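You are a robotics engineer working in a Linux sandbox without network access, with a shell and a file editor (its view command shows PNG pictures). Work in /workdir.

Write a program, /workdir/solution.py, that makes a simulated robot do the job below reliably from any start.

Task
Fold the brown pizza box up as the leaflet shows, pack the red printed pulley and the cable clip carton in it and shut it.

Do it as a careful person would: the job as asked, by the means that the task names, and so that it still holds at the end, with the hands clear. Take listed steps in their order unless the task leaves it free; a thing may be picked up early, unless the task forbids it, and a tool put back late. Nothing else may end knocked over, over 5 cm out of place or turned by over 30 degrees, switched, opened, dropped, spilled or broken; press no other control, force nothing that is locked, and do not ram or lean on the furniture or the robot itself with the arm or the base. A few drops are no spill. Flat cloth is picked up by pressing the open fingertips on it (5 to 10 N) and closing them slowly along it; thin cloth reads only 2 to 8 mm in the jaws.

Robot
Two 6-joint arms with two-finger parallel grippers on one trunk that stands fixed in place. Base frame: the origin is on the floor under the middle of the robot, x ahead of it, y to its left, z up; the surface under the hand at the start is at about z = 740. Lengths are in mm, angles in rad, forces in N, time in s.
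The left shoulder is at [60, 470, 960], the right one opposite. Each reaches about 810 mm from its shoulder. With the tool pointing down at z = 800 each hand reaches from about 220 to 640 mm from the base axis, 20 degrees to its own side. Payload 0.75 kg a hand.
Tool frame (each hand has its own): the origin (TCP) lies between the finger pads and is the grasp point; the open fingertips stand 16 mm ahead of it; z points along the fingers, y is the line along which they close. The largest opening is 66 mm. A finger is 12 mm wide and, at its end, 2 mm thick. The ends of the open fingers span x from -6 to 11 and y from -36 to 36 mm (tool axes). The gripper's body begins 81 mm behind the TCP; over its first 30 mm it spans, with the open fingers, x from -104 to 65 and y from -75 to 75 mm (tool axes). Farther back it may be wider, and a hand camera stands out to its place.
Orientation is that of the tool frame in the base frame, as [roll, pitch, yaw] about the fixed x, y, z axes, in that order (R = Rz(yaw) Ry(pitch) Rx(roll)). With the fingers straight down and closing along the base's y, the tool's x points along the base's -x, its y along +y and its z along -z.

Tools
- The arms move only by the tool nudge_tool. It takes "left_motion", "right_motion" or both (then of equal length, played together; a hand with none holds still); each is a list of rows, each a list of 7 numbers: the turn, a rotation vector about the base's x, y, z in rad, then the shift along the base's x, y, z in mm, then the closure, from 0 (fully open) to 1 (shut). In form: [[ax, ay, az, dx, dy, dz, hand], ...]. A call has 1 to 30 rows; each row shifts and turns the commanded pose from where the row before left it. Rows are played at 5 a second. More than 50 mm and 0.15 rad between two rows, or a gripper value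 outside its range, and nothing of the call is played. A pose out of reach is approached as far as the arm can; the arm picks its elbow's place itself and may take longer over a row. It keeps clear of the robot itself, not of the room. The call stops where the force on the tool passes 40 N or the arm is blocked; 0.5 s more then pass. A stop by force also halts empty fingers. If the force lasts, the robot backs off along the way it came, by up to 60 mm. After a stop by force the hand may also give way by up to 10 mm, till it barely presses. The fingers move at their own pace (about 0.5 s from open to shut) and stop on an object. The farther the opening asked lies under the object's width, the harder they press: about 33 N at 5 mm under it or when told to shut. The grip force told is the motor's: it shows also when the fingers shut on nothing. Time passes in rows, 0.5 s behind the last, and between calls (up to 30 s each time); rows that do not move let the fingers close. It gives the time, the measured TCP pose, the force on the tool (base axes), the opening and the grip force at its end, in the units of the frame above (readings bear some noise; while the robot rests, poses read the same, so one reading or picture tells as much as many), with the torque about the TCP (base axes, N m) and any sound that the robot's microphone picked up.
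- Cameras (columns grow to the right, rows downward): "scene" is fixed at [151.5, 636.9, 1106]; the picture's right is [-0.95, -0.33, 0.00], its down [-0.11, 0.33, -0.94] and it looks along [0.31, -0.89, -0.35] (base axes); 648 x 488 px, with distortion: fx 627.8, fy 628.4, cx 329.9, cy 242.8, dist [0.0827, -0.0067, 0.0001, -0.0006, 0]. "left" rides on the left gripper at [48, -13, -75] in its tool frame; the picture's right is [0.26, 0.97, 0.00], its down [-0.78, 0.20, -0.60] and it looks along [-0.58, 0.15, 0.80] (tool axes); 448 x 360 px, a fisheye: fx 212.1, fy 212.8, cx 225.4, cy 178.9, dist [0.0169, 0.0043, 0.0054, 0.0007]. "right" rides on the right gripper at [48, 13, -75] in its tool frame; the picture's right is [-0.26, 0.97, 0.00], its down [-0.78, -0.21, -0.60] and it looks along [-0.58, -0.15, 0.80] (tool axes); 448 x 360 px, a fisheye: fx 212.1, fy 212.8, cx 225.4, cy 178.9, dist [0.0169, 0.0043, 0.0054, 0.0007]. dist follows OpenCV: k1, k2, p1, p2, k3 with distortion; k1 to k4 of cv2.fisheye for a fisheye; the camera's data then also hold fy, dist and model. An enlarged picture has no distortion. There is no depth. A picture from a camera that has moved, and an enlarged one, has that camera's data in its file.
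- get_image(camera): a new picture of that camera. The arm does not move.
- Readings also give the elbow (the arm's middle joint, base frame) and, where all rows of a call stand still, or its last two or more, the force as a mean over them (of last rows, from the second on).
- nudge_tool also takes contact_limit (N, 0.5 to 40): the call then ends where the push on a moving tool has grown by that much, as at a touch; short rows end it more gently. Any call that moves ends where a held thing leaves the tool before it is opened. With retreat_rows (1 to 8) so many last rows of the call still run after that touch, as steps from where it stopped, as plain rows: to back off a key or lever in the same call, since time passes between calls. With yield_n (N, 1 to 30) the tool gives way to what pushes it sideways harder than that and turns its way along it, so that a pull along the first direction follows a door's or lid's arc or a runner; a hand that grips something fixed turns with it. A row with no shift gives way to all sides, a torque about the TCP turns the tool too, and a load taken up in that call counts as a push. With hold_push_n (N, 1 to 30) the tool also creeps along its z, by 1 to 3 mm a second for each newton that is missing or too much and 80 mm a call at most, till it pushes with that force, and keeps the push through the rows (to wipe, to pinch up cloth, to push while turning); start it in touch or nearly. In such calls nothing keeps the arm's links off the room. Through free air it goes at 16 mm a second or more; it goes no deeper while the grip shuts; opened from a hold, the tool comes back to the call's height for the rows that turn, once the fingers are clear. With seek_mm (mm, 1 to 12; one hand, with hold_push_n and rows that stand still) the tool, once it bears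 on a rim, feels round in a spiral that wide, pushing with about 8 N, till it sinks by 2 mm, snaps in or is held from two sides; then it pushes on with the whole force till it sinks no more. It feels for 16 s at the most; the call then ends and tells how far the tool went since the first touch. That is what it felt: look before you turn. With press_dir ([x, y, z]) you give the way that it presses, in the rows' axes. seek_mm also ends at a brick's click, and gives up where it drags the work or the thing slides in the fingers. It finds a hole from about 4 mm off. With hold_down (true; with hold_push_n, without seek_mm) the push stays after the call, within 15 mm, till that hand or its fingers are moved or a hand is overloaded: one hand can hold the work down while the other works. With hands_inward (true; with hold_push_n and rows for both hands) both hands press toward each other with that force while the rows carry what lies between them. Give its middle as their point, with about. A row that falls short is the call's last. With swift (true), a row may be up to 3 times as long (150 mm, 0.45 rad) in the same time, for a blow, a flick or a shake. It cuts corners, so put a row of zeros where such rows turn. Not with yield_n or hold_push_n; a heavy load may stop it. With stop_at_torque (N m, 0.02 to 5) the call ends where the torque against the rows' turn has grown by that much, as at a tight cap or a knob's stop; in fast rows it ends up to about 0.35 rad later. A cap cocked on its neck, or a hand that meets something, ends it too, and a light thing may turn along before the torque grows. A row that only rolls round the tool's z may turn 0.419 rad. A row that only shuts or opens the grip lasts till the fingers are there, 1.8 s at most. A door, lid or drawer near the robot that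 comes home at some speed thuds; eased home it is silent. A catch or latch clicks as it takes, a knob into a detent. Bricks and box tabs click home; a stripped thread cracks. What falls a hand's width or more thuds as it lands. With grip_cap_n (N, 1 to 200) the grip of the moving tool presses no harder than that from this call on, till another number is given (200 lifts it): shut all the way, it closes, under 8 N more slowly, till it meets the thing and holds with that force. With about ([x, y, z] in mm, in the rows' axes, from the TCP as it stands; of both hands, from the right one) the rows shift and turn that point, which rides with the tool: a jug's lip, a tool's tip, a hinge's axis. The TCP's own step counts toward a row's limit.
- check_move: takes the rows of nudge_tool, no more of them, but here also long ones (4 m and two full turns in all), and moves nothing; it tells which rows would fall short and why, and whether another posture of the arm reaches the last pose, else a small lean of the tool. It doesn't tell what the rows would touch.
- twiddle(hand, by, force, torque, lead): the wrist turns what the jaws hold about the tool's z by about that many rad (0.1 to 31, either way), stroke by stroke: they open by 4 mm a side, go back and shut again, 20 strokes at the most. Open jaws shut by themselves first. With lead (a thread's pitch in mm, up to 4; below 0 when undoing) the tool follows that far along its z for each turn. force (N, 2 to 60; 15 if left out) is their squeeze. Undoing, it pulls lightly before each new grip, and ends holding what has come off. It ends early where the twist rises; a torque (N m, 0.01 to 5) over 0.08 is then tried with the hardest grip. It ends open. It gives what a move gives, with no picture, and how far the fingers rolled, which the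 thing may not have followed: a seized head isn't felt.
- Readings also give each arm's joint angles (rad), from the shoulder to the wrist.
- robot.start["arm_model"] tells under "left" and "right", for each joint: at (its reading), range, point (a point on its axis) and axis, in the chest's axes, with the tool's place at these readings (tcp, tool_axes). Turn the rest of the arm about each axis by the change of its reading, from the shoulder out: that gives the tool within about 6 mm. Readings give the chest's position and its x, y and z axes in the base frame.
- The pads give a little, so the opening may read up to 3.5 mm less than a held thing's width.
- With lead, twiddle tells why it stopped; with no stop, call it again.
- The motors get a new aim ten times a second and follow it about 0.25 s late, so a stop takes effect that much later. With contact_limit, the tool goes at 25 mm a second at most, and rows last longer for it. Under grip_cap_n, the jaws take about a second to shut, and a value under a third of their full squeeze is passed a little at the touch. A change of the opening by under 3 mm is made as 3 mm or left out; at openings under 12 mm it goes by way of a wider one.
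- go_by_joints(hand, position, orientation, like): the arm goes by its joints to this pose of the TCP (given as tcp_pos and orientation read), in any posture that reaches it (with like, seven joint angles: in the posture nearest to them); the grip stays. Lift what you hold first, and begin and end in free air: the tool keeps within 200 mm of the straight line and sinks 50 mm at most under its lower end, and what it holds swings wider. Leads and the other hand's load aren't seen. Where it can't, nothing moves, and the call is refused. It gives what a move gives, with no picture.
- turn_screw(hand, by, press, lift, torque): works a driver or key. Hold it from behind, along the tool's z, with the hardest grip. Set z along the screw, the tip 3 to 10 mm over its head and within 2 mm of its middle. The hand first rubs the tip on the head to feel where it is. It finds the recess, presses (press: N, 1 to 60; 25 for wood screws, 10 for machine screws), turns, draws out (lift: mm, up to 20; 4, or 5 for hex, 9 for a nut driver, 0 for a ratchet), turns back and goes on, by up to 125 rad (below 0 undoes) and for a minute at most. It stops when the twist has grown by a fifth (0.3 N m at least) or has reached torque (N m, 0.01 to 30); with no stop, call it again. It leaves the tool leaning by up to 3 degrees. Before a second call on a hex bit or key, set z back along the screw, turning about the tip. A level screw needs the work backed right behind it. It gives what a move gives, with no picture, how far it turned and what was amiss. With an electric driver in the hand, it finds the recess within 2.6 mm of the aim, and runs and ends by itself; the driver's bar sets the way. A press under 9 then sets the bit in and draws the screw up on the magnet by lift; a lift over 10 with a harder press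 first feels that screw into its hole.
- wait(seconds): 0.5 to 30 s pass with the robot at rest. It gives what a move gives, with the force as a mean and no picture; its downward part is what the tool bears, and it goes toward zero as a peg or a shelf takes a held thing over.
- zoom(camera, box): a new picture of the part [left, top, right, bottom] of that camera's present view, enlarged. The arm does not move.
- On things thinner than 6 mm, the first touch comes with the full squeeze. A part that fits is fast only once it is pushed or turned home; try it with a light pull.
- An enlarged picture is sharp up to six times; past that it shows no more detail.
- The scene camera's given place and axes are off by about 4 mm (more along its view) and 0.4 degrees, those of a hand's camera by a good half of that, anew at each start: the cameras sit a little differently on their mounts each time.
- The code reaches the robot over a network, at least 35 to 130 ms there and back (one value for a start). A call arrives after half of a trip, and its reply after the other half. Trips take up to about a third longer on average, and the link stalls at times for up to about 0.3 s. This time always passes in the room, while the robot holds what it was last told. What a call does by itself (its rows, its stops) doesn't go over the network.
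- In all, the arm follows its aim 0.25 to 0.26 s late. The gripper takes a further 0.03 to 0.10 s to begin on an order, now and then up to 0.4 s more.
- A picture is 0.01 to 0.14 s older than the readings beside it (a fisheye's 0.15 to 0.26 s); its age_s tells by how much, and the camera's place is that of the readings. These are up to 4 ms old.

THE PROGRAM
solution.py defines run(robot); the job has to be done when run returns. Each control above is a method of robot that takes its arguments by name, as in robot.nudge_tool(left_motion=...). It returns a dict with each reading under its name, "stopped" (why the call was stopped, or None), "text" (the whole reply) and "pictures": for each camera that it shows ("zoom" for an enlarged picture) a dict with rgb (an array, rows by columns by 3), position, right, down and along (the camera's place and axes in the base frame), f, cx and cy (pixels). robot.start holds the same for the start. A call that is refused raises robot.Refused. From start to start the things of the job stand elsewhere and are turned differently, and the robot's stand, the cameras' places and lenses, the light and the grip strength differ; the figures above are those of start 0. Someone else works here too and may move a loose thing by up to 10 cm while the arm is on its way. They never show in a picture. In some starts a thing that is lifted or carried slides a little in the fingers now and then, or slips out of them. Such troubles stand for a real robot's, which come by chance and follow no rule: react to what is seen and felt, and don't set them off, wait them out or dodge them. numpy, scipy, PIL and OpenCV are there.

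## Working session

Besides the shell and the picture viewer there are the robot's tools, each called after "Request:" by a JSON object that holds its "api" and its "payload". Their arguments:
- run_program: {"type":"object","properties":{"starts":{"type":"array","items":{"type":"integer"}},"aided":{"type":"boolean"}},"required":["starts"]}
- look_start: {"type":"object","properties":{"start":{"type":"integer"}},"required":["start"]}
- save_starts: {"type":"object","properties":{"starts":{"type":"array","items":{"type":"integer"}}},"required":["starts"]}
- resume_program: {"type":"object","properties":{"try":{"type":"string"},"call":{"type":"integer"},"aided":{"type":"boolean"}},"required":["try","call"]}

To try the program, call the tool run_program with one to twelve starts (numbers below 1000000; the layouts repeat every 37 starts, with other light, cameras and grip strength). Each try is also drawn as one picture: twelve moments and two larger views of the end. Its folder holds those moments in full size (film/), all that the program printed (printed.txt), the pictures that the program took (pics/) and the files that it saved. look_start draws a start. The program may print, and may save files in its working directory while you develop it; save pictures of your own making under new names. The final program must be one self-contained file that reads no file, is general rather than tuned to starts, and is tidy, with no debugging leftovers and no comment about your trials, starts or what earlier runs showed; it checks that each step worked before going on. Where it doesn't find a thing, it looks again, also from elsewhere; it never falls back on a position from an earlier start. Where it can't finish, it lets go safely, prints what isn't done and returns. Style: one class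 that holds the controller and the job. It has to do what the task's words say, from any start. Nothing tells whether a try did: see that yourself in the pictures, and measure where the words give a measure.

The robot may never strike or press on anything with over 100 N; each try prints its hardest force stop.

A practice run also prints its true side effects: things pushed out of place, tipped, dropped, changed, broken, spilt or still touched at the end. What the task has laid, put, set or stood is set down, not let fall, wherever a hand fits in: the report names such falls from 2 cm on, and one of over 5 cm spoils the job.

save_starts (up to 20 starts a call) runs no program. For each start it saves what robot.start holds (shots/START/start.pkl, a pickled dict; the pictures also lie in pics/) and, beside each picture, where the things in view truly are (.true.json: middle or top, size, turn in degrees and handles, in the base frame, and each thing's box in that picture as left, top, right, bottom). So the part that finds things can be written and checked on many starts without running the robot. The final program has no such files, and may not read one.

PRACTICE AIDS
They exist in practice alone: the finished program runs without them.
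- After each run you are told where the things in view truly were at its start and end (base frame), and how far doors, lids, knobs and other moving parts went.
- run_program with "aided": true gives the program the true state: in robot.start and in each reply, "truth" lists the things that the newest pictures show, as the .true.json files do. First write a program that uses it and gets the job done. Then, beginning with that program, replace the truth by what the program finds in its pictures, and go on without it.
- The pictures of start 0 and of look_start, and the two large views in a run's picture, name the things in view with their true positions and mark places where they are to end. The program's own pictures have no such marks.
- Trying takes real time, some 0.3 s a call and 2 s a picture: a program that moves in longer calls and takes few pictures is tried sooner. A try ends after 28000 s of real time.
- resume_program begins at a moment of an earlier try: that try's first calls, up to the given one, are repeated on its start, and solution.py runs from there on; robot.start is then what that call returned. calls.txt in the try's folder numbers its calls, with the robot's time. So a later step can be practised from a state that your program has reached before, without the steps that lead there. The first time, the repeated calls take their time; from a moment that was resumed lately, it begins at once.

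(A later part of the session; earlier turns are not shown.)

```bash
cd /workdir; cat dev/p6_run.py
```

```text
    # ------------------------------------------------------------------ the steps

    def survey(self, yaws):
        """Look the table over from high up with both hands and find the box."""
        if self.angle("back") > 20:
            for hand in HANDS:
                self.park(hand, 450, 230, 260, 0)
        else:
            y = self.state[1] if self.room else 20
            self.move({"left": [self.aim((380, y + 150, 230), attitude(-90, 0, 5), SPAN, base=GROUND)],
                       "right": [self.aim((380, y - 170, 230), attitude(0, 0, -15), SPAN, base=GROUND)]}, free=True)
        views = [self.picture(hand) for hand in HANDS]
        self.judge(views, [{}, *self.doubts], yaws)
        return views

    def find_blank(self):
        self.room = self.measure_room(self.survey(range(-180, 180, 20)))

    def inspect(self):
        """Measure the box's place from close by."""
        if self.locked:
            self.move({"left": [self.aim((-45, 75, 140), attitude(0, -5, 0), SPAN)],
                       "right": [self.aim((440, -300, 200), attitude(0, 0, -30), SPAN, base=GROUND)]}, free=True)
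        else:
            self.move({"left": [self.aim((0, 90, 140), attitude(-90, 0, 10), SPAN)],
                       "right": [self.aim((0, -130, 140), attitude(-90, 0, -20), SPAN)]}, free=True)
        self.loosen(slice(0, 3), [8, 8, 3])
        self.look("left", 28)
        if not self.locked:
            self.look("right")

    def bring(self, place):
        """Move the box to about this x, y and yaw, unless it stands there."""
        for slack in (1, 1, 1.3, 1.6, 2):
            if np.abs((self.state[:3] - place) / (8, 12, 5)).max() < slack:
                return
            if self.locked:
                if slack == 1:
                    self.inspect()
                self.slide_box(np.array(place, float))
            else:
                flat = self.angle("far wall") < 20
                levels = {"left": 100 if flat else 20, "right": -130}
                self.drag(np.array(place, float), {
                    hand: (np.clip(350 - carry(self.box_frame(), (0, level, 0))[0], -55, 55) * flat, level)
                    for hand, level in levels.items()})
            self.inspect()
        raise Trouble("the box can't be brought into place")

    def wall_place(self, side="near"):
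        """Where the walls are folded: the far one close to the robot, clear of the things beyond it."""
        return 356 if side == "far" else max(388, self.room.near + 156), max(55, self.room.right + 365), -5

    def fold_up(self, panel, hand, level, rotation, peak, dwell, holder, view_from):
        """Fold a flat panel up while the other hand holds the card down, and see that it stands."""
        if self.angle(panel) > 0.42 * peak:
            return
        self.doubts = [{panel: angle} for angle in (0.6 * peak if dwell else 0.47 * peak, 0.25 * peak, 4)]
        self.hold(OTHER[hand], *holder)
        if self.angle(panel) < 15:
            self.crack(panel, hand, level, rotation)
        self.bend(panel, hand, level, rotation, peak, dwell)
        self.move({hand: [view_from]}, free=True)
        self.judge([self.picture(hand)], self.doubts)
        if self.angle(panel) < 0.38 * peak:
            raise Trouble(f"the {panel} does not stand")
        self.let_go(OTHER[hand])

    def fold_wall(self, side):
        self.bring(self.wall_place(side))
        rotation, peak = (attitude(-85, 5, 30), 140) if side == "far" else (attitude(-95, -5, 15), 135)
        level, sign = np.clip(107 - self.state[1], 0, 52), SIDES[side]
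        self.fold_up(side + " wall", "left", level, rotation, peak, 12, ((-15 * sign, level - 6), attitude(-90, 0, -37)),
                     self.aim((95 * sign, level + 25, 130), attitude(-90, 0, 15), SPAN))

    def fold_ears(self, end, hand, rotation, peak, dwell, least, view_from):
        """Sweep both ears of one end inward till they stay past the least angle."""
        ears = [f"{side} {end} ear" for side in SIDES]
        for _ in range(3):
            self.move({hand: [view_from]}, free=True)
            view = self.look(hand)
            short = [ear for ear in ears if self.read_crease(view, ear, -16, 120) < least]
            if not short:
                return
            for ear in short:
                self.sweep_ear(ear, hand, rotation, peak, dwell)
        raise Trouble(f"the {end} ears don't stay in")

    def fold_back_ears(self):
        self.bring(self.wall_place())
        view_from = self.aim((0, -135, 110), attitude(-90, 0, -25), SPAN)
        self.move({"right": [view_from]}, free=True)
        self.hold("left", (0, 10), attitude(-90, 0, 30))
        self.fold_ears("back", "right", attitude(-90, 0, -25), 135, 4, 60, view_from)
        self.let_go("left")

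    def hold_near_wall(self):
        """The right hand takes the near wall and keeps the box down by it, unless it does so already."""
        grip = attitude(-90, 0, -25)
        if 0.8 < self.opening("right") < 6:
            return
        self.move({"left": [self.aim((0, 130, 130), attitude(-90, 0, 20), SPAN)],
                   "right": [self.aim((-40, -20, 110), grip, SPAN)]}, free=True)
        self.look("right")
        self.grip_wall("right", 0, grip)
        self.move({"right": [self.aim((-81.5, 0, 22), grip, push=-15 * EZ)] * 2})
        self.expect({"near wall": 90}, 2)

    def fold_front_ears(self):
        self.bring(self.wall_place())
        self.hold_near_wall()
        self.fold_ears("front", "left", attitude(-90, 0, 27), 135, 4, 65, self.aim((0, 120, 125), attitude(-90, 0, 20), SPAN))

    def fold_front(self):
        """Raise the front wall and bend its top over; both spring half way back."""
        self.hold_near_wall()
        self.doubts = [{"front": front, "rim": rim, "inner": 2} for front, rim in ((50, 48), (48, 5), (10, 5))]
        lean, (x, y, yaw) = attitude(0, 0, 33), self.state[:3]
        self.move({"left": [self.aim((0, 150, 130), attitude(0, 0, 25), SPAN)]}, free=True)
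        self.raise_front((x, min(y, self.room.left - 205), yaw))
        self.move({"left": [self.on_inner(-44, (90, rim, inner), lean, 24, 1, force, stride=4)
                            for rim, inner, force in ((25, 10, 7), (40, 10, 6), (55, 8, 5), (70, 8, 4), (85, 8, 3))]})
        self.dwell(3)
        self.move({"left": [self.on_inner(-44, angles, lean, 24, 1, 0) for angles in ((90, 70, 0), (80, 50, 0), (60, 40, 0), (45, 35, 0))]
                   + [self.aim((-44, 150, 110), lean, 24, 1), self.aim((0, 150, 115), attitude(0, 0, 20), 60, -1)]}, free=True)
        self.loosen(slice(0, 3), [4, 4, 2])
        self.judge([self.picture("left")], self.doubts)
        if min(self.angle("front"), self.angle("rim")) < 28:
            raise Trouble("the front wall does not stand")

    def roll_inner_wall(self):
        """Bring the front wall upright again and roll the inner wall down into the box with one finger."""
        front, rim, inner = (self.angle(panel) for panel in ("front", "rim", "inner"))
        self.move({"left": [raised(self.on_inner(0, (front - 8, rim - 5, inner), attitude(0, 0, 20), 60, -1, 0, 176), z)
                            for z in (30, 0)]}, free=True)
        track = [self.on_inner(0, (front + (90 - front) * share, rim + (88 - rim) * share, inner + 5 * share),
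                               attitude(0, 0, 20 - 17 * share), 60, -1, 4 * share, 176, stride=6) for share in (0.3, 0.6, 0.8, 1)]
        for angle, force in ((15, 7), (25, 8), (40, 6), (55, 5), (66, 4)):
            y = carry(self.folded(front=90, rim=92, inner=angle)["inner"], (0, 176, 0))[1]
            if angle > inner:
                track += [self.on_inner(0, (90, 92, angle), attitude(0), min(60, 91 - y), -1, force, 176, stride=4)] * 2
        self.move({"left": track})

    def pinch_inner_wall(self, width):
        """Pinch the double wall, rocking the hand to ease the tabs over the floor. Tells whether it lies close."""
        def at(z, width=0.0, lean=0.0):
            return self.aim((0, 83.2, z), attitude(0, 0, lean), width)

        for width in (width, 26, 26):
            self.move({"left": [at(12, width, -3)] * 3 + [at(12, 0, lean) for lean in (1, 5, 5, -3, 5, -3, 5, 0)]})
            close = self.opening("left") < 13
            if close:
                break
        if close and not self.clicks:
            self.move({"left": [at(12)] * 3}, grip_cap_n=8)
            self.move({"left": [self.aim((0, 83.2, z), attitude(0), stride=2, push=-push * EZ) for z, push in ((8, 6), (6, 10), (6, 10))]})
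        self.move({"left": [at(12, width) for width in (14, 14, 30, 30)] + [at(75, 30)]}, grip_cap_n=200)
        return close

    def press_rim(self):
        """Bear on top of the double wall, harder and harder, till its tabs click."""
        self.move({"left": [self.aim((0, 80, z), attitude(-90, 0, 8)) for z in (80, 62)]}, free=True)
        self.touch_down("left", 53, 10)
        for force in (15, 20, 25, 30):
            if not self.clicks and self.force("left")[2] < 27:
                self.move({"left": [self.shifted("left", push=-force * EZ)] * 3})
        self.let_go("left")

    def lock_front(self):
        """Roll the inner wall down into the box and press its tabs into their slots."""
        self.hold_near_wall()
        if self.angle("front") < 78:
            self.clicks, self.doubts = 0, [{"front": 51, "rim": 48, "inner": max(12, self.angle("inner"))}]
            self.roll_inner_wall()
        else:
            self.move({"left": [self.aim((0, 83.2, z), attitude(0), 50) for z in (100, 60)]}, free=True)
        self.doubts = [{"front": 89.5, "rim": 83, "inner": 96.5}, {"front": 51, "rim": 55, "inner": 45}]
        self.pinch_inner_wall(50)
        self.move({"left": [self.aim((0, 110, 130), attitude(0, 0, 15), SPAN)]}, free=True)
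        if self.judge([self.picture("left")], self.doubts):
            raise Trouble("the double wall has sprung open")
        if not self.clicks:
            self.press_rim()
        if not self.clicks:
            raise Trouble("the tabs have not clicked")
        self.expect({"front": 89.5, "rim": 83, "inner": 96.5,
                     **{f"{side} {part}": 89.5 for side in SIDES for part in ("wall", "front ear")}}, 0.7)
        self.locked, grip = True, attitude(-90, 0, -25)
        self.move({"right": [self.aim((-81.5, 0, z), grip, width) for z, width in ((22, 0), (22, 30), (22, 30), (90, 30))]})

    def lid_place(self, side="near"):
        return 360 if side == "far" else max(380, self.room.near + 148), max(150, self.room.right + 400), 0

    def fold_wing(self, side):
        self.bring(self.lid_place(side))
        view_from = self.aim((0, -265, 130), attitude(-90, 0, -20), SPAN)
        self.move({"left": [self.aim((0, -120, 130), attitude(-90, 0, 25))], "right": [view_from]}, free=True)
        rotation = attitude(-95, 5, -28) if side == "far" else attitude(-85, -5, -22)
        self.fold_up(side + " wing", "right", -248, rotation, 165, 8, ((-15 * SIDES[side], -203), attitude(-90, 0, 35)), view_from)

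    def fold_flap(self):
        self.bring(self.lid_place())
        view_from = self.aim((-10, -335, 120), attitude(-60, -5, -25), SPAN)
        self.move({"right": [view_from]}, free=True)
        self.fold_up("flap", "right", -15, attitude(-5, -28, -5), 112, 0, ((20, -202), attitude(-65, 0, 32)), view_from)

    def fold_back(self):
        """Set the back ears square, so that they leave room for the back wall, and raise that wall."""
        self.bring(self.lid_place())
        view_from = self.aim((0, -190, 120), attitude(-90, 0, -35), SPAN)
        self.move({"left": [self.aim((0, -100, 130), attitude(-45, 0, 25)), self.aim((0, 25, 110), attitude(0, 0, 27))]}, free=True)
        self.hold("left", (0, 25), attitude(0, 0, 27))
        self.fold_ears("back", "right", attitude(-90, 0, -35), 155, 8, 86, view_from)
        self.move({"right": [self.aim((0, -250, 130), attitude(-45, 0, -35), SPAN), self.aim((0, -340, 100), attitude(0, 0, -33), 30)]},
                  free=True)
        self.read_crease(self.look("right"), "flap", 20, 90)
        self.doubts = [{"back": back, "lid": lid} for back, lid in ((44, 16), (20, 5), (10, 45))]
        self.raise_back()
        self.let_go("left")
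        self.judge([self.picture(hand) for hand in HANDS], self.doubts)
        if self.angle("back") < 28:
            raise Trouble("the back wall does not stand")

    def pack(self, name):
        """Fetch a thing with the nearer hand and set it down in the box, whose lid is turned toward the robot."""
        self.bring((max(340, self.room.near + 110), 0, -90))
        for _ in range(6):
            place = self.search(name)
            hand = "left" if place[1] > 0 else "right"
            if self.in_box(place):
                place = self.draw(name, hand, place, carry(self.box_frame(), (0, max(0, ITEMS[name].slot), 0))[:2])
            elif np.linalg.norm(self.to_shoulder(hand, place)) > 575 or place[0] < 500:
                place = self.draw(name, hand, place, np.array([512, OUTWARD[hand] * max(140, abs(place[1]))]))
            if place is not None and self.put_in(name, hand, place):
                return
        raise Trouble(f"the {name} can't be taken")

    def bring_lid_over(self):
        """The right hand pushes the lid over while the left holds the box; then the left takes the lid and the right the box."""
        steep, behind = attitude(0, 0, 50), attitude(0, 0, -45)
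        self.move({"left": [self.aim((0, 80, z), steep) for z in (90, 62)]}, free=True)
        self.touch_down("left", 52, 12)

        def on_lid(back, lid, reach=80, force=0.0, off=0.0):
            return self.on_lid(back, lid, (0, reach), attitude(0, 0, -60), force=force, along=-force / 2, off=off)

        back, lid, flap = (self.angle(panel) for panel in ("back", "lid", "flap"))
        self.move({"right": [on_lid(back, lid, reach, off=off) for reach, off in ((190, 60), (110, 40), (80, 10))]}, free=True)
        self.move({"right": [on_lid(up, max(over, lid), force=2) for up, over in ((55, 18), (65, 22), (75, 26), (85, 30), (90, 35))]},
                  free=True)
        self.move({"right": [on_lid(90, over, force=2) for over in (max(42, lid), max(50, lid), 56)]}, free=True)
        self.move({"left": [self.shifted("left"), self.aim((0, 125, 70), steep), self.aim((0, 125, 165), attitude(0, 0, 25), SPAN)]},
                  free=True)
        self.expect({"back": 90, "lid": 56}, 3)
        self.expect({"flap": flap}, 6)
        self.loosen(slice(0, 3), [2, 6, 1])
        self.look("left")
        lid, flap = self.angle("back") + self.angle("lid") - 89, self.angle("flap")
        self.move({"left": [raised(self.astride(lid, flap, off=4), z) for z in (25, 8)]}, free=True)
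        self.move({"left": [self.astride(over, flap, off=4) for over in np.linspace(lid, max(lid + 4, 64), 3)]}, free=True)
        self.move({"right": [on_lid(90, 56, off=15), self.aim((0, -100, 90), attitude(0, 0, -55)), self.aim((0, -108, 46), behind)]},
                  free=True)
        self.move({"right": [self.aim((0, -88, 46), behind, stride=6, push=EY)]})

    def tuck_flap(self):
        """Bend the flap well in, then lower the lid till the flap's edge is behind the front wall."""
        def play(stages, spare):
            for lid, flap, reach, force in stages:
                force = np.clip(force - spare, 0, 5)
                self.press_on({"left": [self.astride(lid, flap, reach, force)],
                               "right": [self.aim((0, -88, 46), attitude(0, 0, -45), push=(1 + force) * EY)]})
                if self.opening("left") > self.arms["left"].width + 7:
                    raise Trouble("a finger has slid off the flap")
                spare += self.lag("left") @ self.folded(back=89, lid=lid)["lid"][:3, 1] / 6
            return spare

        spare = play([(64, 70, 27, 1), (64, 83, 27, 2), (64, 95, 27, 3), (64, 106, 27, 3.5)], 0)
        for more in (0, 6, 12):
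            play([(65, 113 + more, 27, 3.5), (70.5, 113 + more, 27, 3.5), (75.5, 112 + more, 26, 3.5), (79.5, 107 + more, 25, 3)], spare)
            if self.lag("left")[2] < 5:
                return
        raise Trouble("the flap does not go in")

    def on_top(self, lid, lean, width, push=1.0):
        """A waypoint at which the finger nearer to the back wall presses on the lid's free end."""
        point = carry(self.folded(back=89, lid=lid)["lid"], (0, -278, 0))
        return self.aim(point, attitude(0, 0, lean), width, -1, 6, -push * EZ)

    def shut_lid(self):
        behind = attitude(0, 0, -45)
        if self.angle("back") + self.angle("lid") < 150:
            self.bring((380, 60, 0))
            self.move({"left": [self.aim((0, 90, 130), attitude(0, 0, 25), SPAN)],
                       "right": [self.aim((-40, -290, 150), behind, SPAN)]}, free=True)
            self.loosen([CREASE["back"], CREASE["lid"]], [3, 3])
            self.look("left")
            self.doubts = [{"back": back, "lid": lid, "flap": flap}
                           for back, lid, flap in ((88, 92, 88), (88, 84, 85), (51, 35, 68), (51, 52, 55))]
            self.bring_lid_over()
            self.tuck_flap()
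            for stage in ((80, 40, 35), (82, 20, 43), (84, 0, 40)):
                self.press_on({"left": [self.on_top(*stage)], "right": [self.aim((0, -88, 46), behind, push=2 * EY)]})
        else:
            self.move({"left": [raised(self.on_top(84, 0, 30, 0), z) for z in (60, 0)]}, free=True)
        self.press_on({"left": [self.on_top(87, 0, 30, 2)]})
        self.move({"left": [self.on_top(90, 0, 30, 2.5)] * 3})
        height = self.tip("left", -1)[2]
        self.dwell(6)
        self.move({"left": [self.shifted("left", (0, 0, z), stride=stride) for z, stride in ((8, 4), (60, 45))]
                   + [self.aim((0, 170, 200), attitude(0, 0, 25), SPAN)],
                   "right": [self.shifted("right", (0, -25, 5)), self.aim((0, -230, 120), behind, SPAN)]}, free=True)
        self.loosen(slice(0, 3), [4, 6, 2])
        if self.judge([self.picture(hand) for hand in HANDS], self.doubts) > 1 or height > 58:
            raise Trouble("the lid is not shut")

    def withdraw(self):
        """Stop pushing, let go, and draw each hand back along its own axis."""
        with suppress(Trouble):
            self.move({hand: [self.shifted(hand)] * 2 for hand in HANDS})
        for hand in reversed(HANDS):
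            with suppress(Trouble):
                self.move({hand: [self.shifted(hand, width=min(SPAN, self.opening(hand) + 14))] * 3}, grip_cap_n=200)
            for _ in range(5):
                if self.tip(hand)[2] < 160:
                    with suppress(Trouble):
                        self.move({hand: [self.shifted(hand, -50 * self.box_frame()[:3, :3].T @ self.pose(hand)[:3, 2], stride=17)]})

    def attempt(self, step, *arguments):
        """Do a step; after a trouble, clear the hands, find the box anew and try again."""
        self.doubts = []
        for tries_left in (3, 2, 1, 0):
            try:
                if tries_left < 3 and self.room:
                    self.survey(self.state[2] + np.arange(-40, 41, 20))
                return step(*arguments)
            except Trouble as trouble:
                print(f"{step.__name__} {' '.join(arguments)}: {trouble}")
                self.withdraw()
                if not tries_left:
                    raise

    def steps(self):
        return [("find the blank", self.find_blank),
                *((f"fold the {side} wall up", self.fold_wall, side) for side in ("far", "near")),
                ("fold the back ears in", self.fold_back_ears),
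                ("fold the front ears in", self.fold_front_ears),
                ("fold the front wall up", self.fold_front),
                ("lock the inner wall's tabs", self.lock_front),
                *((f"fold the {side} wing in", self.fold_wing, side) for side in ("far", "near")),
                ("fold the flap in", self.fold_flap),
                ("fold the back wall up", self.fold_back),
                *((f"pack the {name}", self.pack, name) for name in ITEMS),
                ("shut the lid", self.shut_lid)]

    def work(self):
        for hand in HANDS:
            self.fit_fingers(self.prepared(hand, self.reading["pictures"][hand]))
        steps = self.steps()
        for index, (_, *step) in enumerate(steps):
            try:
                self.attempt(*step)
            except Trouble:
                print("Not done:", ", ".join(what for what, *_ in steps[index:]))
                return
        print("The box is folded, packed and shut.")


def run(robot):
    Job(robot).work()
```

```bash
cd /workdir; ./cl 075_start51 176 275 210
```

```text
#176 pic left
 fit l 0.97 [361 152 -0]
#177 289s L[-1 -118 125] lag[-1 2 -5] F[-4 4 1] w0 R[-3 -264 131] lag[-3 2 1] F[-3 -3 -1] w66
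#178 291s L[-19 -203 12] lag[-4 0 -2] F[-2 4 2] w0
#179 292s L[-17 -205 9] lag[-2 -2 1] F[-4 6 9] w0 box[364 150 742] 0
#180 293s L[-17 -204 9] lag[0 0 -0] F[0 -3 11] w0 box[363 150 742] 0
 touch l err 1.6
#181 295s L[-17 -205 9] lag[0 0 -0] F[-1 2 32] w0
#182 296s L[-17 -205 9] lag[0 0 -0] F[1 1 24] w0
#183 298s R[75 -251 24] lag[-2 -4 1] F[2 1 2] w66
#184 299s
#185 pic right
 fit r 0.98 [362 152 -0]
#186 301s R[87 -246 8] lag[-3 1 -6] F[5 4 -3] w66
#187 302s R[88 -246 7] lag[-2 0 -2] F[-4 -1 3] w66
#188 303s R[88 -247 7] lag[0 -1 -0] F[6 5 3] w66
 touch r err -0.8
#189 304s R[85 -247 7] lag[0 -1 -0] F[10 4 -0] w66
#190 306s L[-18 -204 9] lag[0 0 -1] F[-5 -4 22] w0 R[85 -248 7] lag[0 -1 -0] F[12 -2 4] w66 box[364 150 742] 0
#191 308s R[82 -250 17] lag[-2 -3 -5] F[16 1 -5] w66 box[366 150 742] -1 fW=13
#192 309s R[81 -250 20] lag[-1 -3 -6] F[16 0 -5] w66 fW=17
#193 310s R[34 -215 21] lag[-46 32 -7] F[3 4 -2] w66 box[366 150 741] -1 fW=2
#194 312s L[-19 -204 9] lag[-2 0 -0] F[2 -4 22] w0 R[95 -248 14] lag[3 -1 3] F[-3 -3 2] w66 box[366 150 742] -1
#195 312s R[94 -248 13] lag[2 -1 -1] F[4 3 -3] w66
#196 313s R[95 -248 7] lag[3 -1 -2] F[-4 -3 2] w66
#197 314s R[95 -248 7] lag[3 -1 0] F[-2 -4 5] w66
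#198 316s R[95 -248 7] lag[0 0 0] F[3 2 -2] w66
 touch r err -0.7
#199 317s R[83 -246 7] lag[-2 1 0] F[7 0 -1] w66
#200 320s L[-21 -204 9] lag[-3 1 -0] F[-3 -2 24] w0 R[58 -246 44] lag[0 1 1] F[9 3 -2] w66 box[367 150 742] -2 fW=67
#201 322s L[-21 -204 9] lag[-3 0 -0] F[-2 1 23] w0 R[28 -246 11] lag[-5 2 -2] F[1 0 2] w30 fW=31
#202 331s L[-21 -204 9] lag[-3 0 -0] F[1 0 24] w0 R[27 -246 9] lag[-6 1 -3] F[-1 0 0] w30
#203 332s R[96 -246 84] lag[0 1 2] F[0 1 -3] w30
#204 333s R[-1 -260 136] lag[0 4 6] F[4 3 -1] w66
#205 334s
#206 pic right
 fit r 0.7 [365 152 -2] fW=94
 fit r 0.97 [365 152 -2] fW=35
 fit r 0.97 [364 152 -2] fW=10
 judged 2 cover 0.84
!! TROUBLE fold_wing far: the far wing does not stand
#207 336s L[-17 -204 9] lag[-3 1 -0] F[2 -5 -1] w0 R[4 -265 132] lag[0 0 2] F[0 2 -1] w66
#208 337s R[4 -265 132] lag[0 0 3] F[2 2 -1] w66
#209 338s R[4 -280 177] lag[0 1 0] F[1 1 -2] w66
#210 340s L[-16 -203 10] lag[-1 2 0] F[0 -1 -0] w14 box[368 150 741] -1
#211 341s L[-14 -174 46] lag[1 2 -4] F[3 -5 -3] w14 box[368 151 742] -1
#212 342s L[-13 -147 89] lag[2 0 -2] F[3 -4 -4] w14
#213 343s L[-13 -118 130] lag[2 1 -2] F[3 -4 -2] w14
#214 345s L[-12 -89 173] lag[4 1 -0] F[4 -3 -2] w14
#215 348s L[17 155 237] lag[6 4 7] F[1 -1 -3] w66 R[20 -168 227] lag[0 1 -3] F[-4 -5 -1] w66
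#216 349s
#217 pic left
#218 pic right
 fit l 0.88 [366 152 -1] fW=13
 fit r 0.98 [366 152 -1]
 fit l 0.83 [366 152 -1] fW=105
 fit r 0.88 [367 153 -1]
 fit l 0.95 [367 152 -1] fW=32
 fit r 0.99 [367 152 -1]
 fit l 0.92 [366 152 -1] fW=26
 fit r 0.98 [366 152 -1]
 judged 2 cover 0.75
#219 354s L[-4 -125 129] lag[-4 -5 -1] F[-4 4 1] w0 R[-1 -265 131] lag[-1 0 1] F[3 3 -1] w66
#220 356s L[-18 -198 11] lag[-4 4 -3] F[-2 4 2] w0
#221 357s L[-16 -204 9] lag[-1 -1 1] F[-3 6 10] w0 box[369 148 742] -1
#222 358s L[-16 -204 9] lag[0 0 -0] F[3 -6 12] w0
 touch l err 1.7
#223 360s L[-16 -204 9] lag[0 0 -0] F[-3 4 30] w0
#224 361s L[-16 -204 9] lag[0 0 -0] F[1 -1 26] w0
#225 363s R[86 -248 16] lag[0 -2 0] F[1 1 1] w66
#226 364s R[76 -246 12] lag[-3 0 -3] F[10 2 -1] w66 fW=40
#227 367s L[-19 -206 9] lag[-3 -2 -0] F[-4 -4 24] w0 R[45 -244 18] lag[-12 3 -14] F[13 4 -11] w66 box[375 145 742] -4 fW=81
#228 369s L[-24 -208 9] lag[-8 -4 0] F[-4 2 25] w0 R[52 -253 17] lag[18 -6 5] F[10 2 6] w32 box[382 140 742] -8 nW=1 fW=89
#229 378s L[-24 -208 9] lag[-8 -4 0] F[-2 2 25] w0 R[52 -254 15] lag[18 -7 3] F[10 2 6] w32
#230 379s R[96 -250 79] lag[0 -2 -4] F[0 0 -3] w30 box[383 139 742] -8 fW=49
#231 380s R[-1 -263 131] lag[0 2 2] F[2 3 -1] w66
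#232 382s
#233 pic right
 fit r 1.0 [375 142 -7] fW=50
 fit r 0.94 [374 143 -7] fW=45
 fit r 0.79 [372 144 -6] fW=3
 judged 1 cover 0.91
!! TROUBLE fold_wing far: the far wing does not stand
#234 383s L[-6 -197 10] lag[-2 0 0] F[-1 -2 3] w0 R[16 -255 130] lag[-1 0 -0] F[3 4 -2] w66 box[385 141 742] -8
#235 384s R[16 -255 130] lag[-1 0 -0] F[4 4 -1] w66 box[385 141 741] -8
#236 386s R[20 -271 177] lag[1 1 -0] F[0 0 -3] w66
#237 387s L[-2 -194 10] lag[3 2 1] F[2 -2 -1] w14
#238 388s L[-7 -164 43] lag[1 2 -7] F[3 -5 -3] w14 box[385 142 742] -8
#239 389s L[-8 -136 85] lag[2 3 -6] F[4 -4 -2] w14
#240 391s L[-10 -107 128] lag[3 2 -4] F[4 -3 -2] w14
#241 392s L[-13 -78 170] lag[3 2 -2] F[4 -2 -2] w14
#242 395s L[-5 150 234] lag[6 0 4] F[0 -1 -2] w66 R[25 -165 226] lag[0 2 -4] F[-4 -5 -2] w66
#243 396s
#244 pic left
#245 pic right
 fit l 0.97 [384 143 -8] fW=48
 fit r 0.99 [385 143 -7]
 fit l 0.97 [385 143 -8] fW=55
 fit r 0.99 [386 144 -7]
 fit l 0.97 [385 143 -8] fW=51
 fit r 1.0 [385 144 -7]
 fit l 0.89 [384 143 -8]
 fit r 0.97 [385 144 -7] fW=-2
 judged 0 cover 0.77
#246 401s L[-47 75 139] lag[-2 0 -1] F[-1 1 0] w66 R[112 -433 204] lag[2 -1 4] F[0 0 2] w66
#247 402s
#248 pic left
 fit l 0.94 [385 143 -7] fW=49
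#249 404s L[-1 84 63] lag[-1 1 1] F[1 -1 2] w40
#250 406s L[0 84 22] lag[0 1 -2] F[0 -1 5] w8 box[385 143 741] -8 WT=82
#251 407s L[-36 86 22] lag[0 -1 -1] F[0 0 11] w8 box[360 148 741] -1
#252 410s L[1 80 76] lag[1 -3 1] F[0 0 -3] w30
#253 411s L[-44 72 141] lag[1 -3 1] F[1 0 -2] w66 R[78 -450 199] lag[-2 0 -1] F[-2 -1 0] w66
#254 412s
#255 pic left
 fit l 0.92 [360 149 -0]
#256 415s L[-1 -118 124] lag[-1 2 -6] F[-4 3 0] w0 R[1 -260 132] lag[1 5 2] F[-2 -3 1] w66
#257 417s L[-18 -202 11] lag[-2 0 -3] F[-1 4 2] w0
#258 418s L[-16 -205 9] lag[0 -1 1] F[-1 1 6] w0 box[361 148 741] -1
#259 419s L[-16 -205 9] lag[0 -2 2] F[-2 4 7] w0
#260 420s L[-16 -204 9] lag[0 0 -0] F[4 -7 11] w0
 touch l err 1.3
#261 421s L[-15 -204 9] lag[0 0 -0] F[-2 3 29] w0 box[361 148 742] -1
#262 423s L[-15 -204 9] lag[0 0 -0] F[1 0 24] w0
#263 424s R[78 -250 23] lag[-1 -3 -1] F[-1 -1 2] w66
#264 425s R[63 -243 19] lag[-8 4 -6] F[6 2 -1] w66 fW=57
#265 429s L[-18 -205 9] lag[-2 0 -0] F[-7 1 22] w0 R[43 -241 22] lag[-14 6 -10] F[13 3 -8] w66 box[364 147 742] -2 fW=86
#266 431s L[-20 -207 9] lag[-5 -2 -0] F[-2 -1 22] w0 R[50 -251 19] lag[16 -4 6] F[9 3 8] w31 box[370 144 742] -5 fW=101 FL=0
#267 440s L[-21 -207 9] lag[-6 -2 -0] F[-1 0 25] w0 R[51 -254 16] lag[17 -7 4] F[11 3 5] w32 box[370 143 742] -6 fW=90
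#268 441s R[98 -249 78] lag[2 -1 -4] F[1 1 -3] w30 box[372 142 742] -6 fW=53
#269 442s R[0 -263 130] lag[0 2 -0] F[4 4 -1] w66 box[372 142 741] -6
#270 443s box[372 142 742] -6
#271 pic right
 fit r 1.0 [365 144 -5] fW=55
 fit r 1.0 [364 145 -5] fW=52
 fit r 0.88 [364 145 -5] fW=-9
 judged 1 cover 0.92
!! TROUBLE fold_wing far: the far wing does not stand
#272 445s L[-4 -201 9] lag[-1 0 -0] F[2 -3 -2] w0 R[16 -261 130] lag[-1 0 -0] F[4 4 -1] w66 box[373 144 742] -6
#273 446s R[16 -261 130] lag[-1 0 -0] F[4 4 -2] w66 box[373 144 741] -6
#274 447s R[20 -275 177] lag[1 2 -0] F[0 1 -2] w66
#275 449s L[-2 -199 9] lag[1 3 -0] F[0 -1 -1] w14 box[374 144 742] -6
```

```bash
cd /workdir; ./cl 075_start51 276 312 200; cat dev/harness.py; cat cl
```

```text
#276 450s L[-6 -168 44] lag[-1 4 -5] F[3 -3 -3] w14 box[374 145 741] -6
#277 451s L[-7 -142 88] lag[1 1 -2] F[4 -3 -2] w14
#278 452s L[-8 -113 129] lag[2 2 -2] F[4 -4 -3] w14
#279 454s L[-8 -84 171] lag[3 1 -1] F[5 -4 -1] w14
#280 457s L[9 152 235] lag[6 1 5] F[1 -1 -2] w66 R[30 -167 229] lag[0 1 -1] F[-4 -6 -2] w66
#281 458s
#282 pic left
#283 pic right
 fit l 0.96 [375 146 -6] fW=53
 fit r 0.99 [374 146 -5]
 fit l 0.95 [376 146 -6] fW=59
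 fit r 1.0 [375 146 -5]
 fit l 0.96 [375 146 -6] fW=55
 fit r 0.99 [374 146 -6]
 fit l 0.86 [375 146 -6] fW=-9
 fit r 0.97 [374 146 -5]
 judged 0 cover 0.77
#284 463s L[-47 76 141] lag[-2 1 1] F[0 0 1] w66 R[107 -439 202] lag[0 -1 2] F[0 1 1] w66
#285 464s
#286 pic left
 fit l 0.93 [374 145 -5] fW=54
#287 465s L[0 84 63] lag[-1 1 1] F[-1 -1 1] w40
#288 467s L[-2 83 23] lag[-2 0 -1] F[0 0 6] w8 box[374 144 742] -6
#289 468s L[-24 85 23] lag[-2 -1 0] F[-1 0 8] w8 box[360 148 741] -1
#290 471s L[-1 80 76] lag[-1 -2 1] F[0 0 -3] w30
#291 472s L[-44 74 142] lag[1 -2 2] F[1 -1 -2] w66 R[78 -450 199] lag[-1 -1 -2] F[-4 -1 0] w66
#292 473s
#293 pic left
 fit l 0.94 [359 149 -0]
#294 477s L[-4 -120 124] lag[-3 0 -6] F[-3 4 0] w0 R[0 -261 133] lag[0 4 3] F[-2 -3 -1] w66
#295 478s L[-18 -203 10] lag[-3 0 -4] F[-2 3 2] w0
#296 479s L[-17 -204 9] lag[-2 -1 0] F[-3 4 8] w0
#297 481s L[-17 -204 9] lag[0 0 -0] F[2 -6 11] w0
 touch l err 1.2
#298 482s L[-17 -204 8] lag[0 0 -0] F[-1 0 26] w0 box[360 148 742] -1
#299 483s L[-17 -204 8] lag[0 0 -0] F[1 -2 25] w0
#300 485s R[76 -248 28] lag[0 -1 2] F[1 0 1] w66
#301 486s R[59 -242 23] lag[-9 5 -4] F[6 2 -2] w66 fW=64
#302 489s L[-17 -204 8] lag[0 0 -0] F[-6 -2 27] w0 R[43 -238 24] lag[-14 8 -8] F[14 5 -6] w66 fW=100
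#303 492s L[-18 -205 8] lag[-2 -1 -0] F[3 -3 25] w0 R[34 -244 14] lag[1 4 1] F[3 2 7] w30 box[363 146 742] -2 fW=172
#304 500s L[-19 -205 8] lag[-2 -1 -0] F[3 -5 22] w0 R[34 -244 13] lag[1 4 1] F[2 2 11] w30 box[363 147 742] -2
#305 502s R[97 -247 77] lag[1 1 -5] F[3 1 -3] w30 fW=103
#306 503s R[-1 -262 131] lag[-1 3 1] F[3 3 -1] w66
#307 504s
#308 pic right
 fit r 0.92 [360 148 -1] fW=104
 fit r 0.64 [360 149 -1] fW=41
 fit r 0.64 [360 148 -1] fW=4
 judged 0 cover 0.88
#309 506s L[-13 -200 80] lag[1 4 -4] F[0 0 -4] w0 box[362 148 742] -2
== mark s8 call 309
== step 8 fold the near wing in
#310 509s L[-41 75 145] lag[4 0 5] F[4 -3 -2] w66 R[94 -445 202] lag[3 1 1] F[-4 0 -1] w66
#311 510s
#312 pic left
 fit l 0.93 [362 149 -2] fW=104

import pickle, time, base64, traceback, zlib
np.set_printoptions(precision=1,suppress=True,linewidth=200)
SHORT={'right side':'nS','left side':'fS','right front ear':'nFE','left front ear':'fFE','right back ear':'nBE','left back ear':'fBE','front wall':'FW','wall top':'WT','inner wall':'IW','back wall':'BW','lid':'LID','right lid wing':'nW','left lid wing':'fW','lid flap':'FL'}
class Watchdog(BaseException): pass
class Proxy:
    def __init__(s,robot,calls,limit,simlimit):
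        s._r=robot; s.start=robot.start; s.Refused=robot.Refused; s.n=calls; s.n0=calls; s.limit=limit; s.simlimit=simlimit; s.t0=robot.start.get('t',0); s.t=s.t0
        s.out=open('log.txt','w'); s.truth={}; s.pics=[]; s.note(robot.start); s.job=None; s.states={}; s.raw=[]
    def note(s,r):
        s.fresh=set()
        for t in r.get('truth') or []: s.truth[t['name']]=t; s.fresh.add(t['name'])
    def tr(s):
        b=s.truth.get('brown pizza box')
        if not b: return ''
        return 'box[%d %d %d] %.0f%s '%(*b['centre'],(b['yaw'])%360-180,' t%s'%b['tilt'] if b.get('tilt') else '')+' '.join('%s=%.1f'%(v,s.truth['brown pizza box '+k]['now']) for k,v in SHORT.items() if 'brown pizza box '+k in s.fresh and abs(s.truth['brown pizza box '+k]['now'])>0.45)
    pending=None
    def flush(s):
        p,s.pending=s.pending,None
        if p: p()
    def log(s,*a):
        s.flush()
        print(*a,file=s.out); s.out.flush()
    def __getattr__(s,name):
        def call(**kw):
            s.n+=1; n=s.n
            if s.n-s.n0>s.limit or s.t-s.t0>s.simlimit: raise Watchdog('limit')
            j=s.job; s.flush()
            r=getattr(s._r,name)(**kw); s.note(r); s.t=r.get('t',s.t)
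            if name in('get_image','zoom') and j is not None:
                s.pics.append(dict(n=s.n,cam=kw['camera'],pic=list(r['pictures'].values())[0],truth=r.get('truth'),state=s.dump()))
                s.log('#%d pic %s'%(s.n,kw['camera']),s.tr())
            elif 't' in r and j is not None:
                s.raw.append((s.n,{k:v for k,v in r.items() if k!='pictures'},{h:a.command.copy() for h,a in j.arms.items()}))
                ex=[l for l in r['text'].split('\n') if not l.startswith(('t:','left_','right_','chest','left joints','right joints','stops so far'))]
                s.pending=lambda: s.log('#%d %.0fs'%(n,s.t),*['%s tip%s lag%s F%s w%.0f'%(h[0].upper(),j.tip(h),j.lag(h),j.box_frame()[:3,:3].T@j.force(h),r[h+'_gripper_width']) for h in HANDS if h+'_motion' in kw or (name=='wait' and kw['seconds']>1)],s.tr(),*[('!! '+e[:200]) for e in ex])
            return r
        return call
    def dump(s):
        d={k:v for k,v in vars(s.job).items() if k!='robot' and not callable(v)}
        d['reading']={k:v for k,v in d['reading'].items() if k not in('pictures','truth')}
        return zlib.compress(pickle.dumps(d))
    def mark(s,name):
        s.states[name]=(s.n,s.dump()); s.log('== mark',name,'call',s.n); pickle.dump(s.states,open('states.pkl','wb'))
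def run(robot):
    P=Proxy(robot,RESUME[0] if RESUME else 0,CALL_LIMIT,SIM_LIMIT)
    if RESUME:
        j=Job.__new__(Job); vars(j).update(pickle.loads(zlib.decompress(base64.b64decode(RESUME[1])))); j.robot=P; vars(j).setdefault("settled",False); vars(j).setdefault("doubts",[])
    else: j=Job(P)
    P.job=j
    try: experiment(j,P)
    except BaseException as e:
        P.log(traceback.format_exc()[-900:]); print('EXC',repr(e)[:200])
    pickle.dump(P.pics,open('pics.pkl','wb')); pickle.dump(P.raw,open('raw.pkl','wb'))
import os,re
START=int(re.search(r'start(\d+)',os.getcwd()).group(1)) if re.search(r'start(\d+)',os.getcwd()) else 0
def look(j,P,h,reach=12):
    v=j.picture(h); sh=j.fit_box(v,reach)
    P.log('  fit',h,round(sh,2),j.state[:3],' '.join('%s=%.0f'%(k,j.angle(k)) for k in CREASE if abs(j.angle(k))>1),'dq',(j.joint_offsets(h)*1000).round())
    return sh
def ang(P,n): return P.truth['brown pizza box '+{v:k for k,v in SHORT.items()}[n]]['now']

NAMES={'nS':'near wall','fS':'far wall','nFE':'near front ear','fFE':'far front ear','nBE':'near back ear','fBE':'far back ear','FW':'front','WT':'rim','IW':'inner','BW':'back','LID':'lid','nW':'near wing','fW':'far wing','FL':'flap'}
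def opening(j,P):
    for h in HANDS: j.fit_fingers(j.prepared(h,j.reading['pictures'][h]))
    W=frame(position=(0,0,TABLE))
    j.move({'left':[j.aim((380,170,230),attitude(-90,0,5),66,base=W)],'right':[j.aim((380,-150,230),attitude(0,0,-15),66,base=W)]},free=True)
    j.find_blank(j.picture('left')); look(j,P,'right',28)
def cheat(j,P,h,sig=(3,3,1)):
    v=j.picture(h)
    j.expect({n:ang(P,k) for k,n in NAMES.items() if 'brown pizza box '+{v:k for k,v in SHORT.items()}[k] in P.truth},1.5); j.loosen(slice(0,3),sig)
    sh=j.fit_box(v,12); P.log('  fit',h,round(sh,2),j.state[:3])

def align(j,P,target):
    for k in range(3):
        err=j.state[:3]-target
        if np.abs(err/(8,12,4)).max()<1: break
        spots={}
        for h,Y in (('left',100),('right',-130)):
            x=carry(j.box_frame(),(0,Y,0))[0]; spots[h]=(np.clip(350-x,-55,55),Y)
        j.drag(np.array(target,float),spots)
        j.move({'left':[j.aim((0,90,140),attitude(-90,0,10),66)],'right':[j.aim((0,-130,140),attitude(-90,0,-20),66)]},free=True)
        look(j,P,'left',28); look(j,P,'right')
#!/usr/bin/env python3
# compact log: cl.py RUN from_call to_call  (shows only truth angles that changed)
import sys,glob,re
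f=glob.glob('/workdir/runs/'+sys.argv[1]+'*/log.txt')[0]; a,b=int(sys.argv[2]),int(sys.argv[3])
old={}; n=0; obox=None; fit={}
for l in open(f):
    l=l.rstrip(); m=re.match(r'#(\d+)',l)
    if m: n=int(m.group(1))
    l=re.sub(r'\[ +','[',l); l=re.sub(r' +\]',']',l); l=re.sub(r' +',' ',l)
    l=re.sub(r'\[([^\]]*)\]',lambda m:'['+' '.join(('%.0f'%float(x) if re.match(r'-?[\d.]+$',x) else x) for x in m.group(1).split()).replace('-0 ','0 ')+']',l)
    if l.startswith('#'):
        def ch(m):
            k,v=m.group(1),float(m.group(2))
            if abs(old.get(k,-999)-v)<1.5: return ''
            old[k]=v; return ' %s=%.0f'%(k,v)
        l=re.sub(r' ([a-zA-Z]+)=(-?[\d.]+)',ch,l)
        m=re.search(r' box\[[^\]]*\] -?\d+',l)
        if m:
            if m.group(0)==obox: l=l.replace(m.group(0),'')
            obox=m.group(0)
        l=l.replace(' tip[','[').replace('the force on the tool passed its limit at ','')
        l=re.sub(r'\(the readings.*','',l)
    elif l.startswith(' fit'):
        def ch(m):
            k,v=m.group(1),float(m.group(2))
            if abs(fit.get(k,-999)-v)<3: return ''
            fit[k]=v; return ' %s=%.0f'%(k,v)
        l=re.sub(r' ([a-zA-Z]+)=(-?[\d.]+)',ch,l)
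    if a<=n<=b: print(l[:int(sys.argv[4]) if len(sys.argv)>4 else 200])
```

```bash
cd /workdir; ./cl 063_start15 165 186 190; echo; ./cl 063_start41 78 101 190; echo; ./cl 075_start46 118 140 200
```

```text
#165 pic right
 fit r 0.97 [360 147 0]
#166 276s R[89 -245 10] lag[-1 2 -4] F[5 4 -2] w66
#167 277s R[89 -245 8] lag[-1 2 -1] F[1 0 2] w66
#168 277s R[89 -246 6] lag[-1 1 -0] F[-4 -3 4] w66
#169 279s R[89 -246 6] lag[0 0 -0] F[-6 -4 11] w65
 touch r err -1.5
#170 280s R[86 -247 6] lag[1 0 0] F[9 0 2] w66
#171 281s L[-16 -204 10] lag[-1 -1 -1] F[-6 -2 24] w0 R[86 -247 6] lag[0 0 0] F[19 1 4] w66
#172 283s R[82 -249 18] lag[-1 -2 -3] F[18 0 -6] w66 box[365 148 742] -1 fW=15
#173 284s R[81 -249 22] lag[-1 -2 -2] F[16 0 -4] w66 fW=21
#174 286s L[-17 -205 10] lag[-2 -1 -1] F[-1 1 29] w0 R[94 -248 13] lag[2 -1 3] F[-5 -3 1] w66 box[365 148 741] -1 fW=4
#175 287s R[94 -249 14] lag[2 -2 -0] F[5 3 -4] w66 box[365 148 742] -1
#176 288s R[96 -248 10] lag[3 -1 1] F[-1 -1 2] w66
#177 290s R[94 -247 9] lag[-1 0 -0] F[-3 -2 1] w66
 touch r err 1.8
#178 291s R[84 -246 8] lag[-2 1 -2] F[10 3 -2] w66
#179 294s L[-17 -205 10] lag[-2 -1 -1] F[-1 -1 26] w0 R[56 -245 44] lag[-2 2 -1] F[10 2 -3] w66 fW=73
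#180 296s L[-17 -205 9] lag[-2 -1 -1] F[1 -3 25] w0 R[58 -242 45] lag[24 5 33] F[2 -5 32] w30 fW=92
#181 305s L[-17 -205 9] lag[-2 -1 -1] F[1 0 26] w0 R[60 -242 45] lag[26 5 32] F[4 -4 34] w30 fW=90
#182 306s R[98 -248 81] lag[2 0 -2] F[0 0 -3] w30 fW=50
#183 308s R[2 -260 133] lag[1 3 3] F[4 4 -1] w66
#184 309s
#185 pic right
 fit r 0.69 [362 146 -1] fW=93
 fit r 0.95 [362 147 -1] fW=50
 fit r 0.84 [362 146 -1] fW=-6
 judged 1 cover 0.84
!! TROUBLE fold_wing far: the far wing does not stand
#186 310s L[-16 -204 10] lag[-2 -1 0] F[0 1 -1] w0 R[3 -262 131] lag[0 1 1] F[4 3 -1] w66

#78 114s R[20 44 9] lag[0 0 -0] F[-2 -2 22] w0
#79 115s L[-94 50 27] lag[-4 0 4] F[1 -2 2] w66
#80 116s
#81 pic left
 fit l 0.93 [384 51 -2]
#82 118s L[-104 50 14] lag[-2 0 0] F[1 -1 1] w66
#83 119s L[-105 50 6] lag[-2 0 -0] F[-2 1 10] w66
#84 120s L[-105 50 6] lag[0 0 0] F[1 -4 2] w66
 touch l err 0.9
#85 121s L[-105 52 5] lag[-7 1 -1] F[-16 10 19] w66
#86 123s L[-94 52 8] lag[4 2 1] F[-18 3 0] w66 R[23 45 9] lag[2 -1 0] F[6 -2 21] w0 box[386 51 741] -3
#87 125s L[-92 53 20] lag[4 3 -5] F[-13 0 -6] w66 nS=15
#88 126s L[-55 68 34] lag[39 19 5] F[0 0 -4] w66
#89 128s L[-102 48 10] lag[3 -2 -1] F[3 -4 -3] w66 R[22 45 9] lag[2 0 -0] F[0 -1 22] w0
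#90 129s L[-104 50 12] lag[1 0 -1] F[2 -2 -3] w66
#91 130s L[-105 51 6] lag[0 1 -0] F[1 1 8] w66
#92 131s L[-105 51 6] lag[0 0 -0] F[2 -4 -0] w66
 touch l err 0.7
#93 132s L[-94 53 6] lag[4 3 -0] F[-9 4 5] w66
#94 136s L[-71 51 47] lag[-6 1 -2] F[-16 10 12] w66 R[24 44 9] lag[3 -1 -0] F[4 1 20] w0 box[387 50 741] -3 nS=57
#95 138s L[-32 58 29] lag[8 7 -2] F[-4 3 1] w30 R[28 42 9] lag[8 -4 -0] F[-1 -2 21] w0 box[394 48 741] -3 nS=25 FW=1
#96 151s L[-31 58 29] lag[9 6 -2] F[-1 1 1] w30 R[28 42 9] lag[8 -4 -0] F[0 -3 22] w0
#97 152s L[-98 50 93] lag[3 -1 2] F[2 -2 -2] w30
#98 153s L[-90 80 129] lag[4 1 -1] F[0 0 -4] w66
#99 154s
#100 pic left
 fit l 0.96 [390 50 -2] nS=32
 fit l 1.0 [392 50 -2] nS=27
 fit l 0.98 [394 50 -3]
 judged 1 cover 0.85
!! TROUBLE fold_wall near: the near wall does not stand
#101 156s L[-100 80 132] lag[3 0 2] F[-2 1 -3] w66 R[19 43 9] lag[8 -4 -0] F[0 0 1] w0

#118 193s L[33 57 20] lag[2 0 1] F[-5 3 2] w30 fS=78 fFE=139
#119 197s L[34 57 20] lag[3 -1 1] F[-4 2 1] w30 R[-82 -3 22] lag[4 1 -0] F[-2 -5 21] w2
#120 199s L[32 102 78] lag[3 -2 -0] F[0 -1 -2] w30 box[382 46 741] -5 fFE=80
#121 200s L[-4 114 127] lag[3 -3 2] F[5 -2 -1] w66
#122 201s
#123 pic left
 fit l 0.85 [389 49 -6] nFE=79 fFE=80
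 gauge nFE 77 0.5
 gauge fFE 85 0.22
== mark s5 call 123
== step 5 fold the front wall up
#124 204s L[2 150 130] lag[2 0 -0] F[6 -1 -0] w66
#125 206s R[-75 -43 47] lag[2 -1 -3] F[3 5 -3] w2 box[385 4 756] -5 t7 nS=83 FW=0
#126 208s L[-46 186 32] lag[-2 -1 2] F[0 0 2] w44 R[-79 -2 47] lag[2 -2 -3] F[3 5 -2] w2 t7
#127 208s L[-44 183 23] lag[0 -1 -0] F[-3 1 2] w44 box[385 4 757] -5 t7
#128 210s L[-45 183 14] lag[-1 -1 1] F[-9 6 15] w44 t7 FW=-2
#129 211s L[-45 183 14] lag[0 0 0] F[-5 3 11] w44 t7
 touch l err 2.4
#130 213s L[-43 181 15] lag[1 22 -3] F[-19 23 20] w46 t7
#131 215s R[-79 -3 22] lag[3 -3 0] F[-1 -3 20] w2 box[385 3 741] -5 nS=90
#132 221s L[-49 60 106] lag[-5 -5 -1] F[-3 3 1] w44 box[385 4 741] -5
#133 225s L[-46 38 51] lag[-2 3 -6] F[-2 2 1] w24
#134 228s L[-45 37 51] lag[-1 3 -6] F[-3 2 2] w24 R[-79 -2 22] lag[2 -2 0] F[-1 -3 22] w2
#135 230s L[1 181 104] lag[1 3 -1] F[-4 2 -0] w60
#136 232s
#137 pic left
 fit l 0.61 [388 3 -6] FW=60 WT=48 IW=2 nFE=76
 fit l 0.47 [389 7 -6] FW=48 WT=5
 fit l 0.95 [388 7 -6]
 judged 2 cover 0.90
!! TROUBLE fold_front : the front wall does not stand
#138 233s L[1 182 103] lag[2 3 -1] F[-5 2 0] w60 R[-79 -2 22] lag[2 -2 0] F[0 -3 4] w2
#139 235s R[-79 -2 22] lag[2 -2 0] F[0 -2 -1] w16 box[385 4 741] -6 nS=84
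#140 236s R[-81 -21 67] lag[0 0 -1] F[2 4 -2] w16
```

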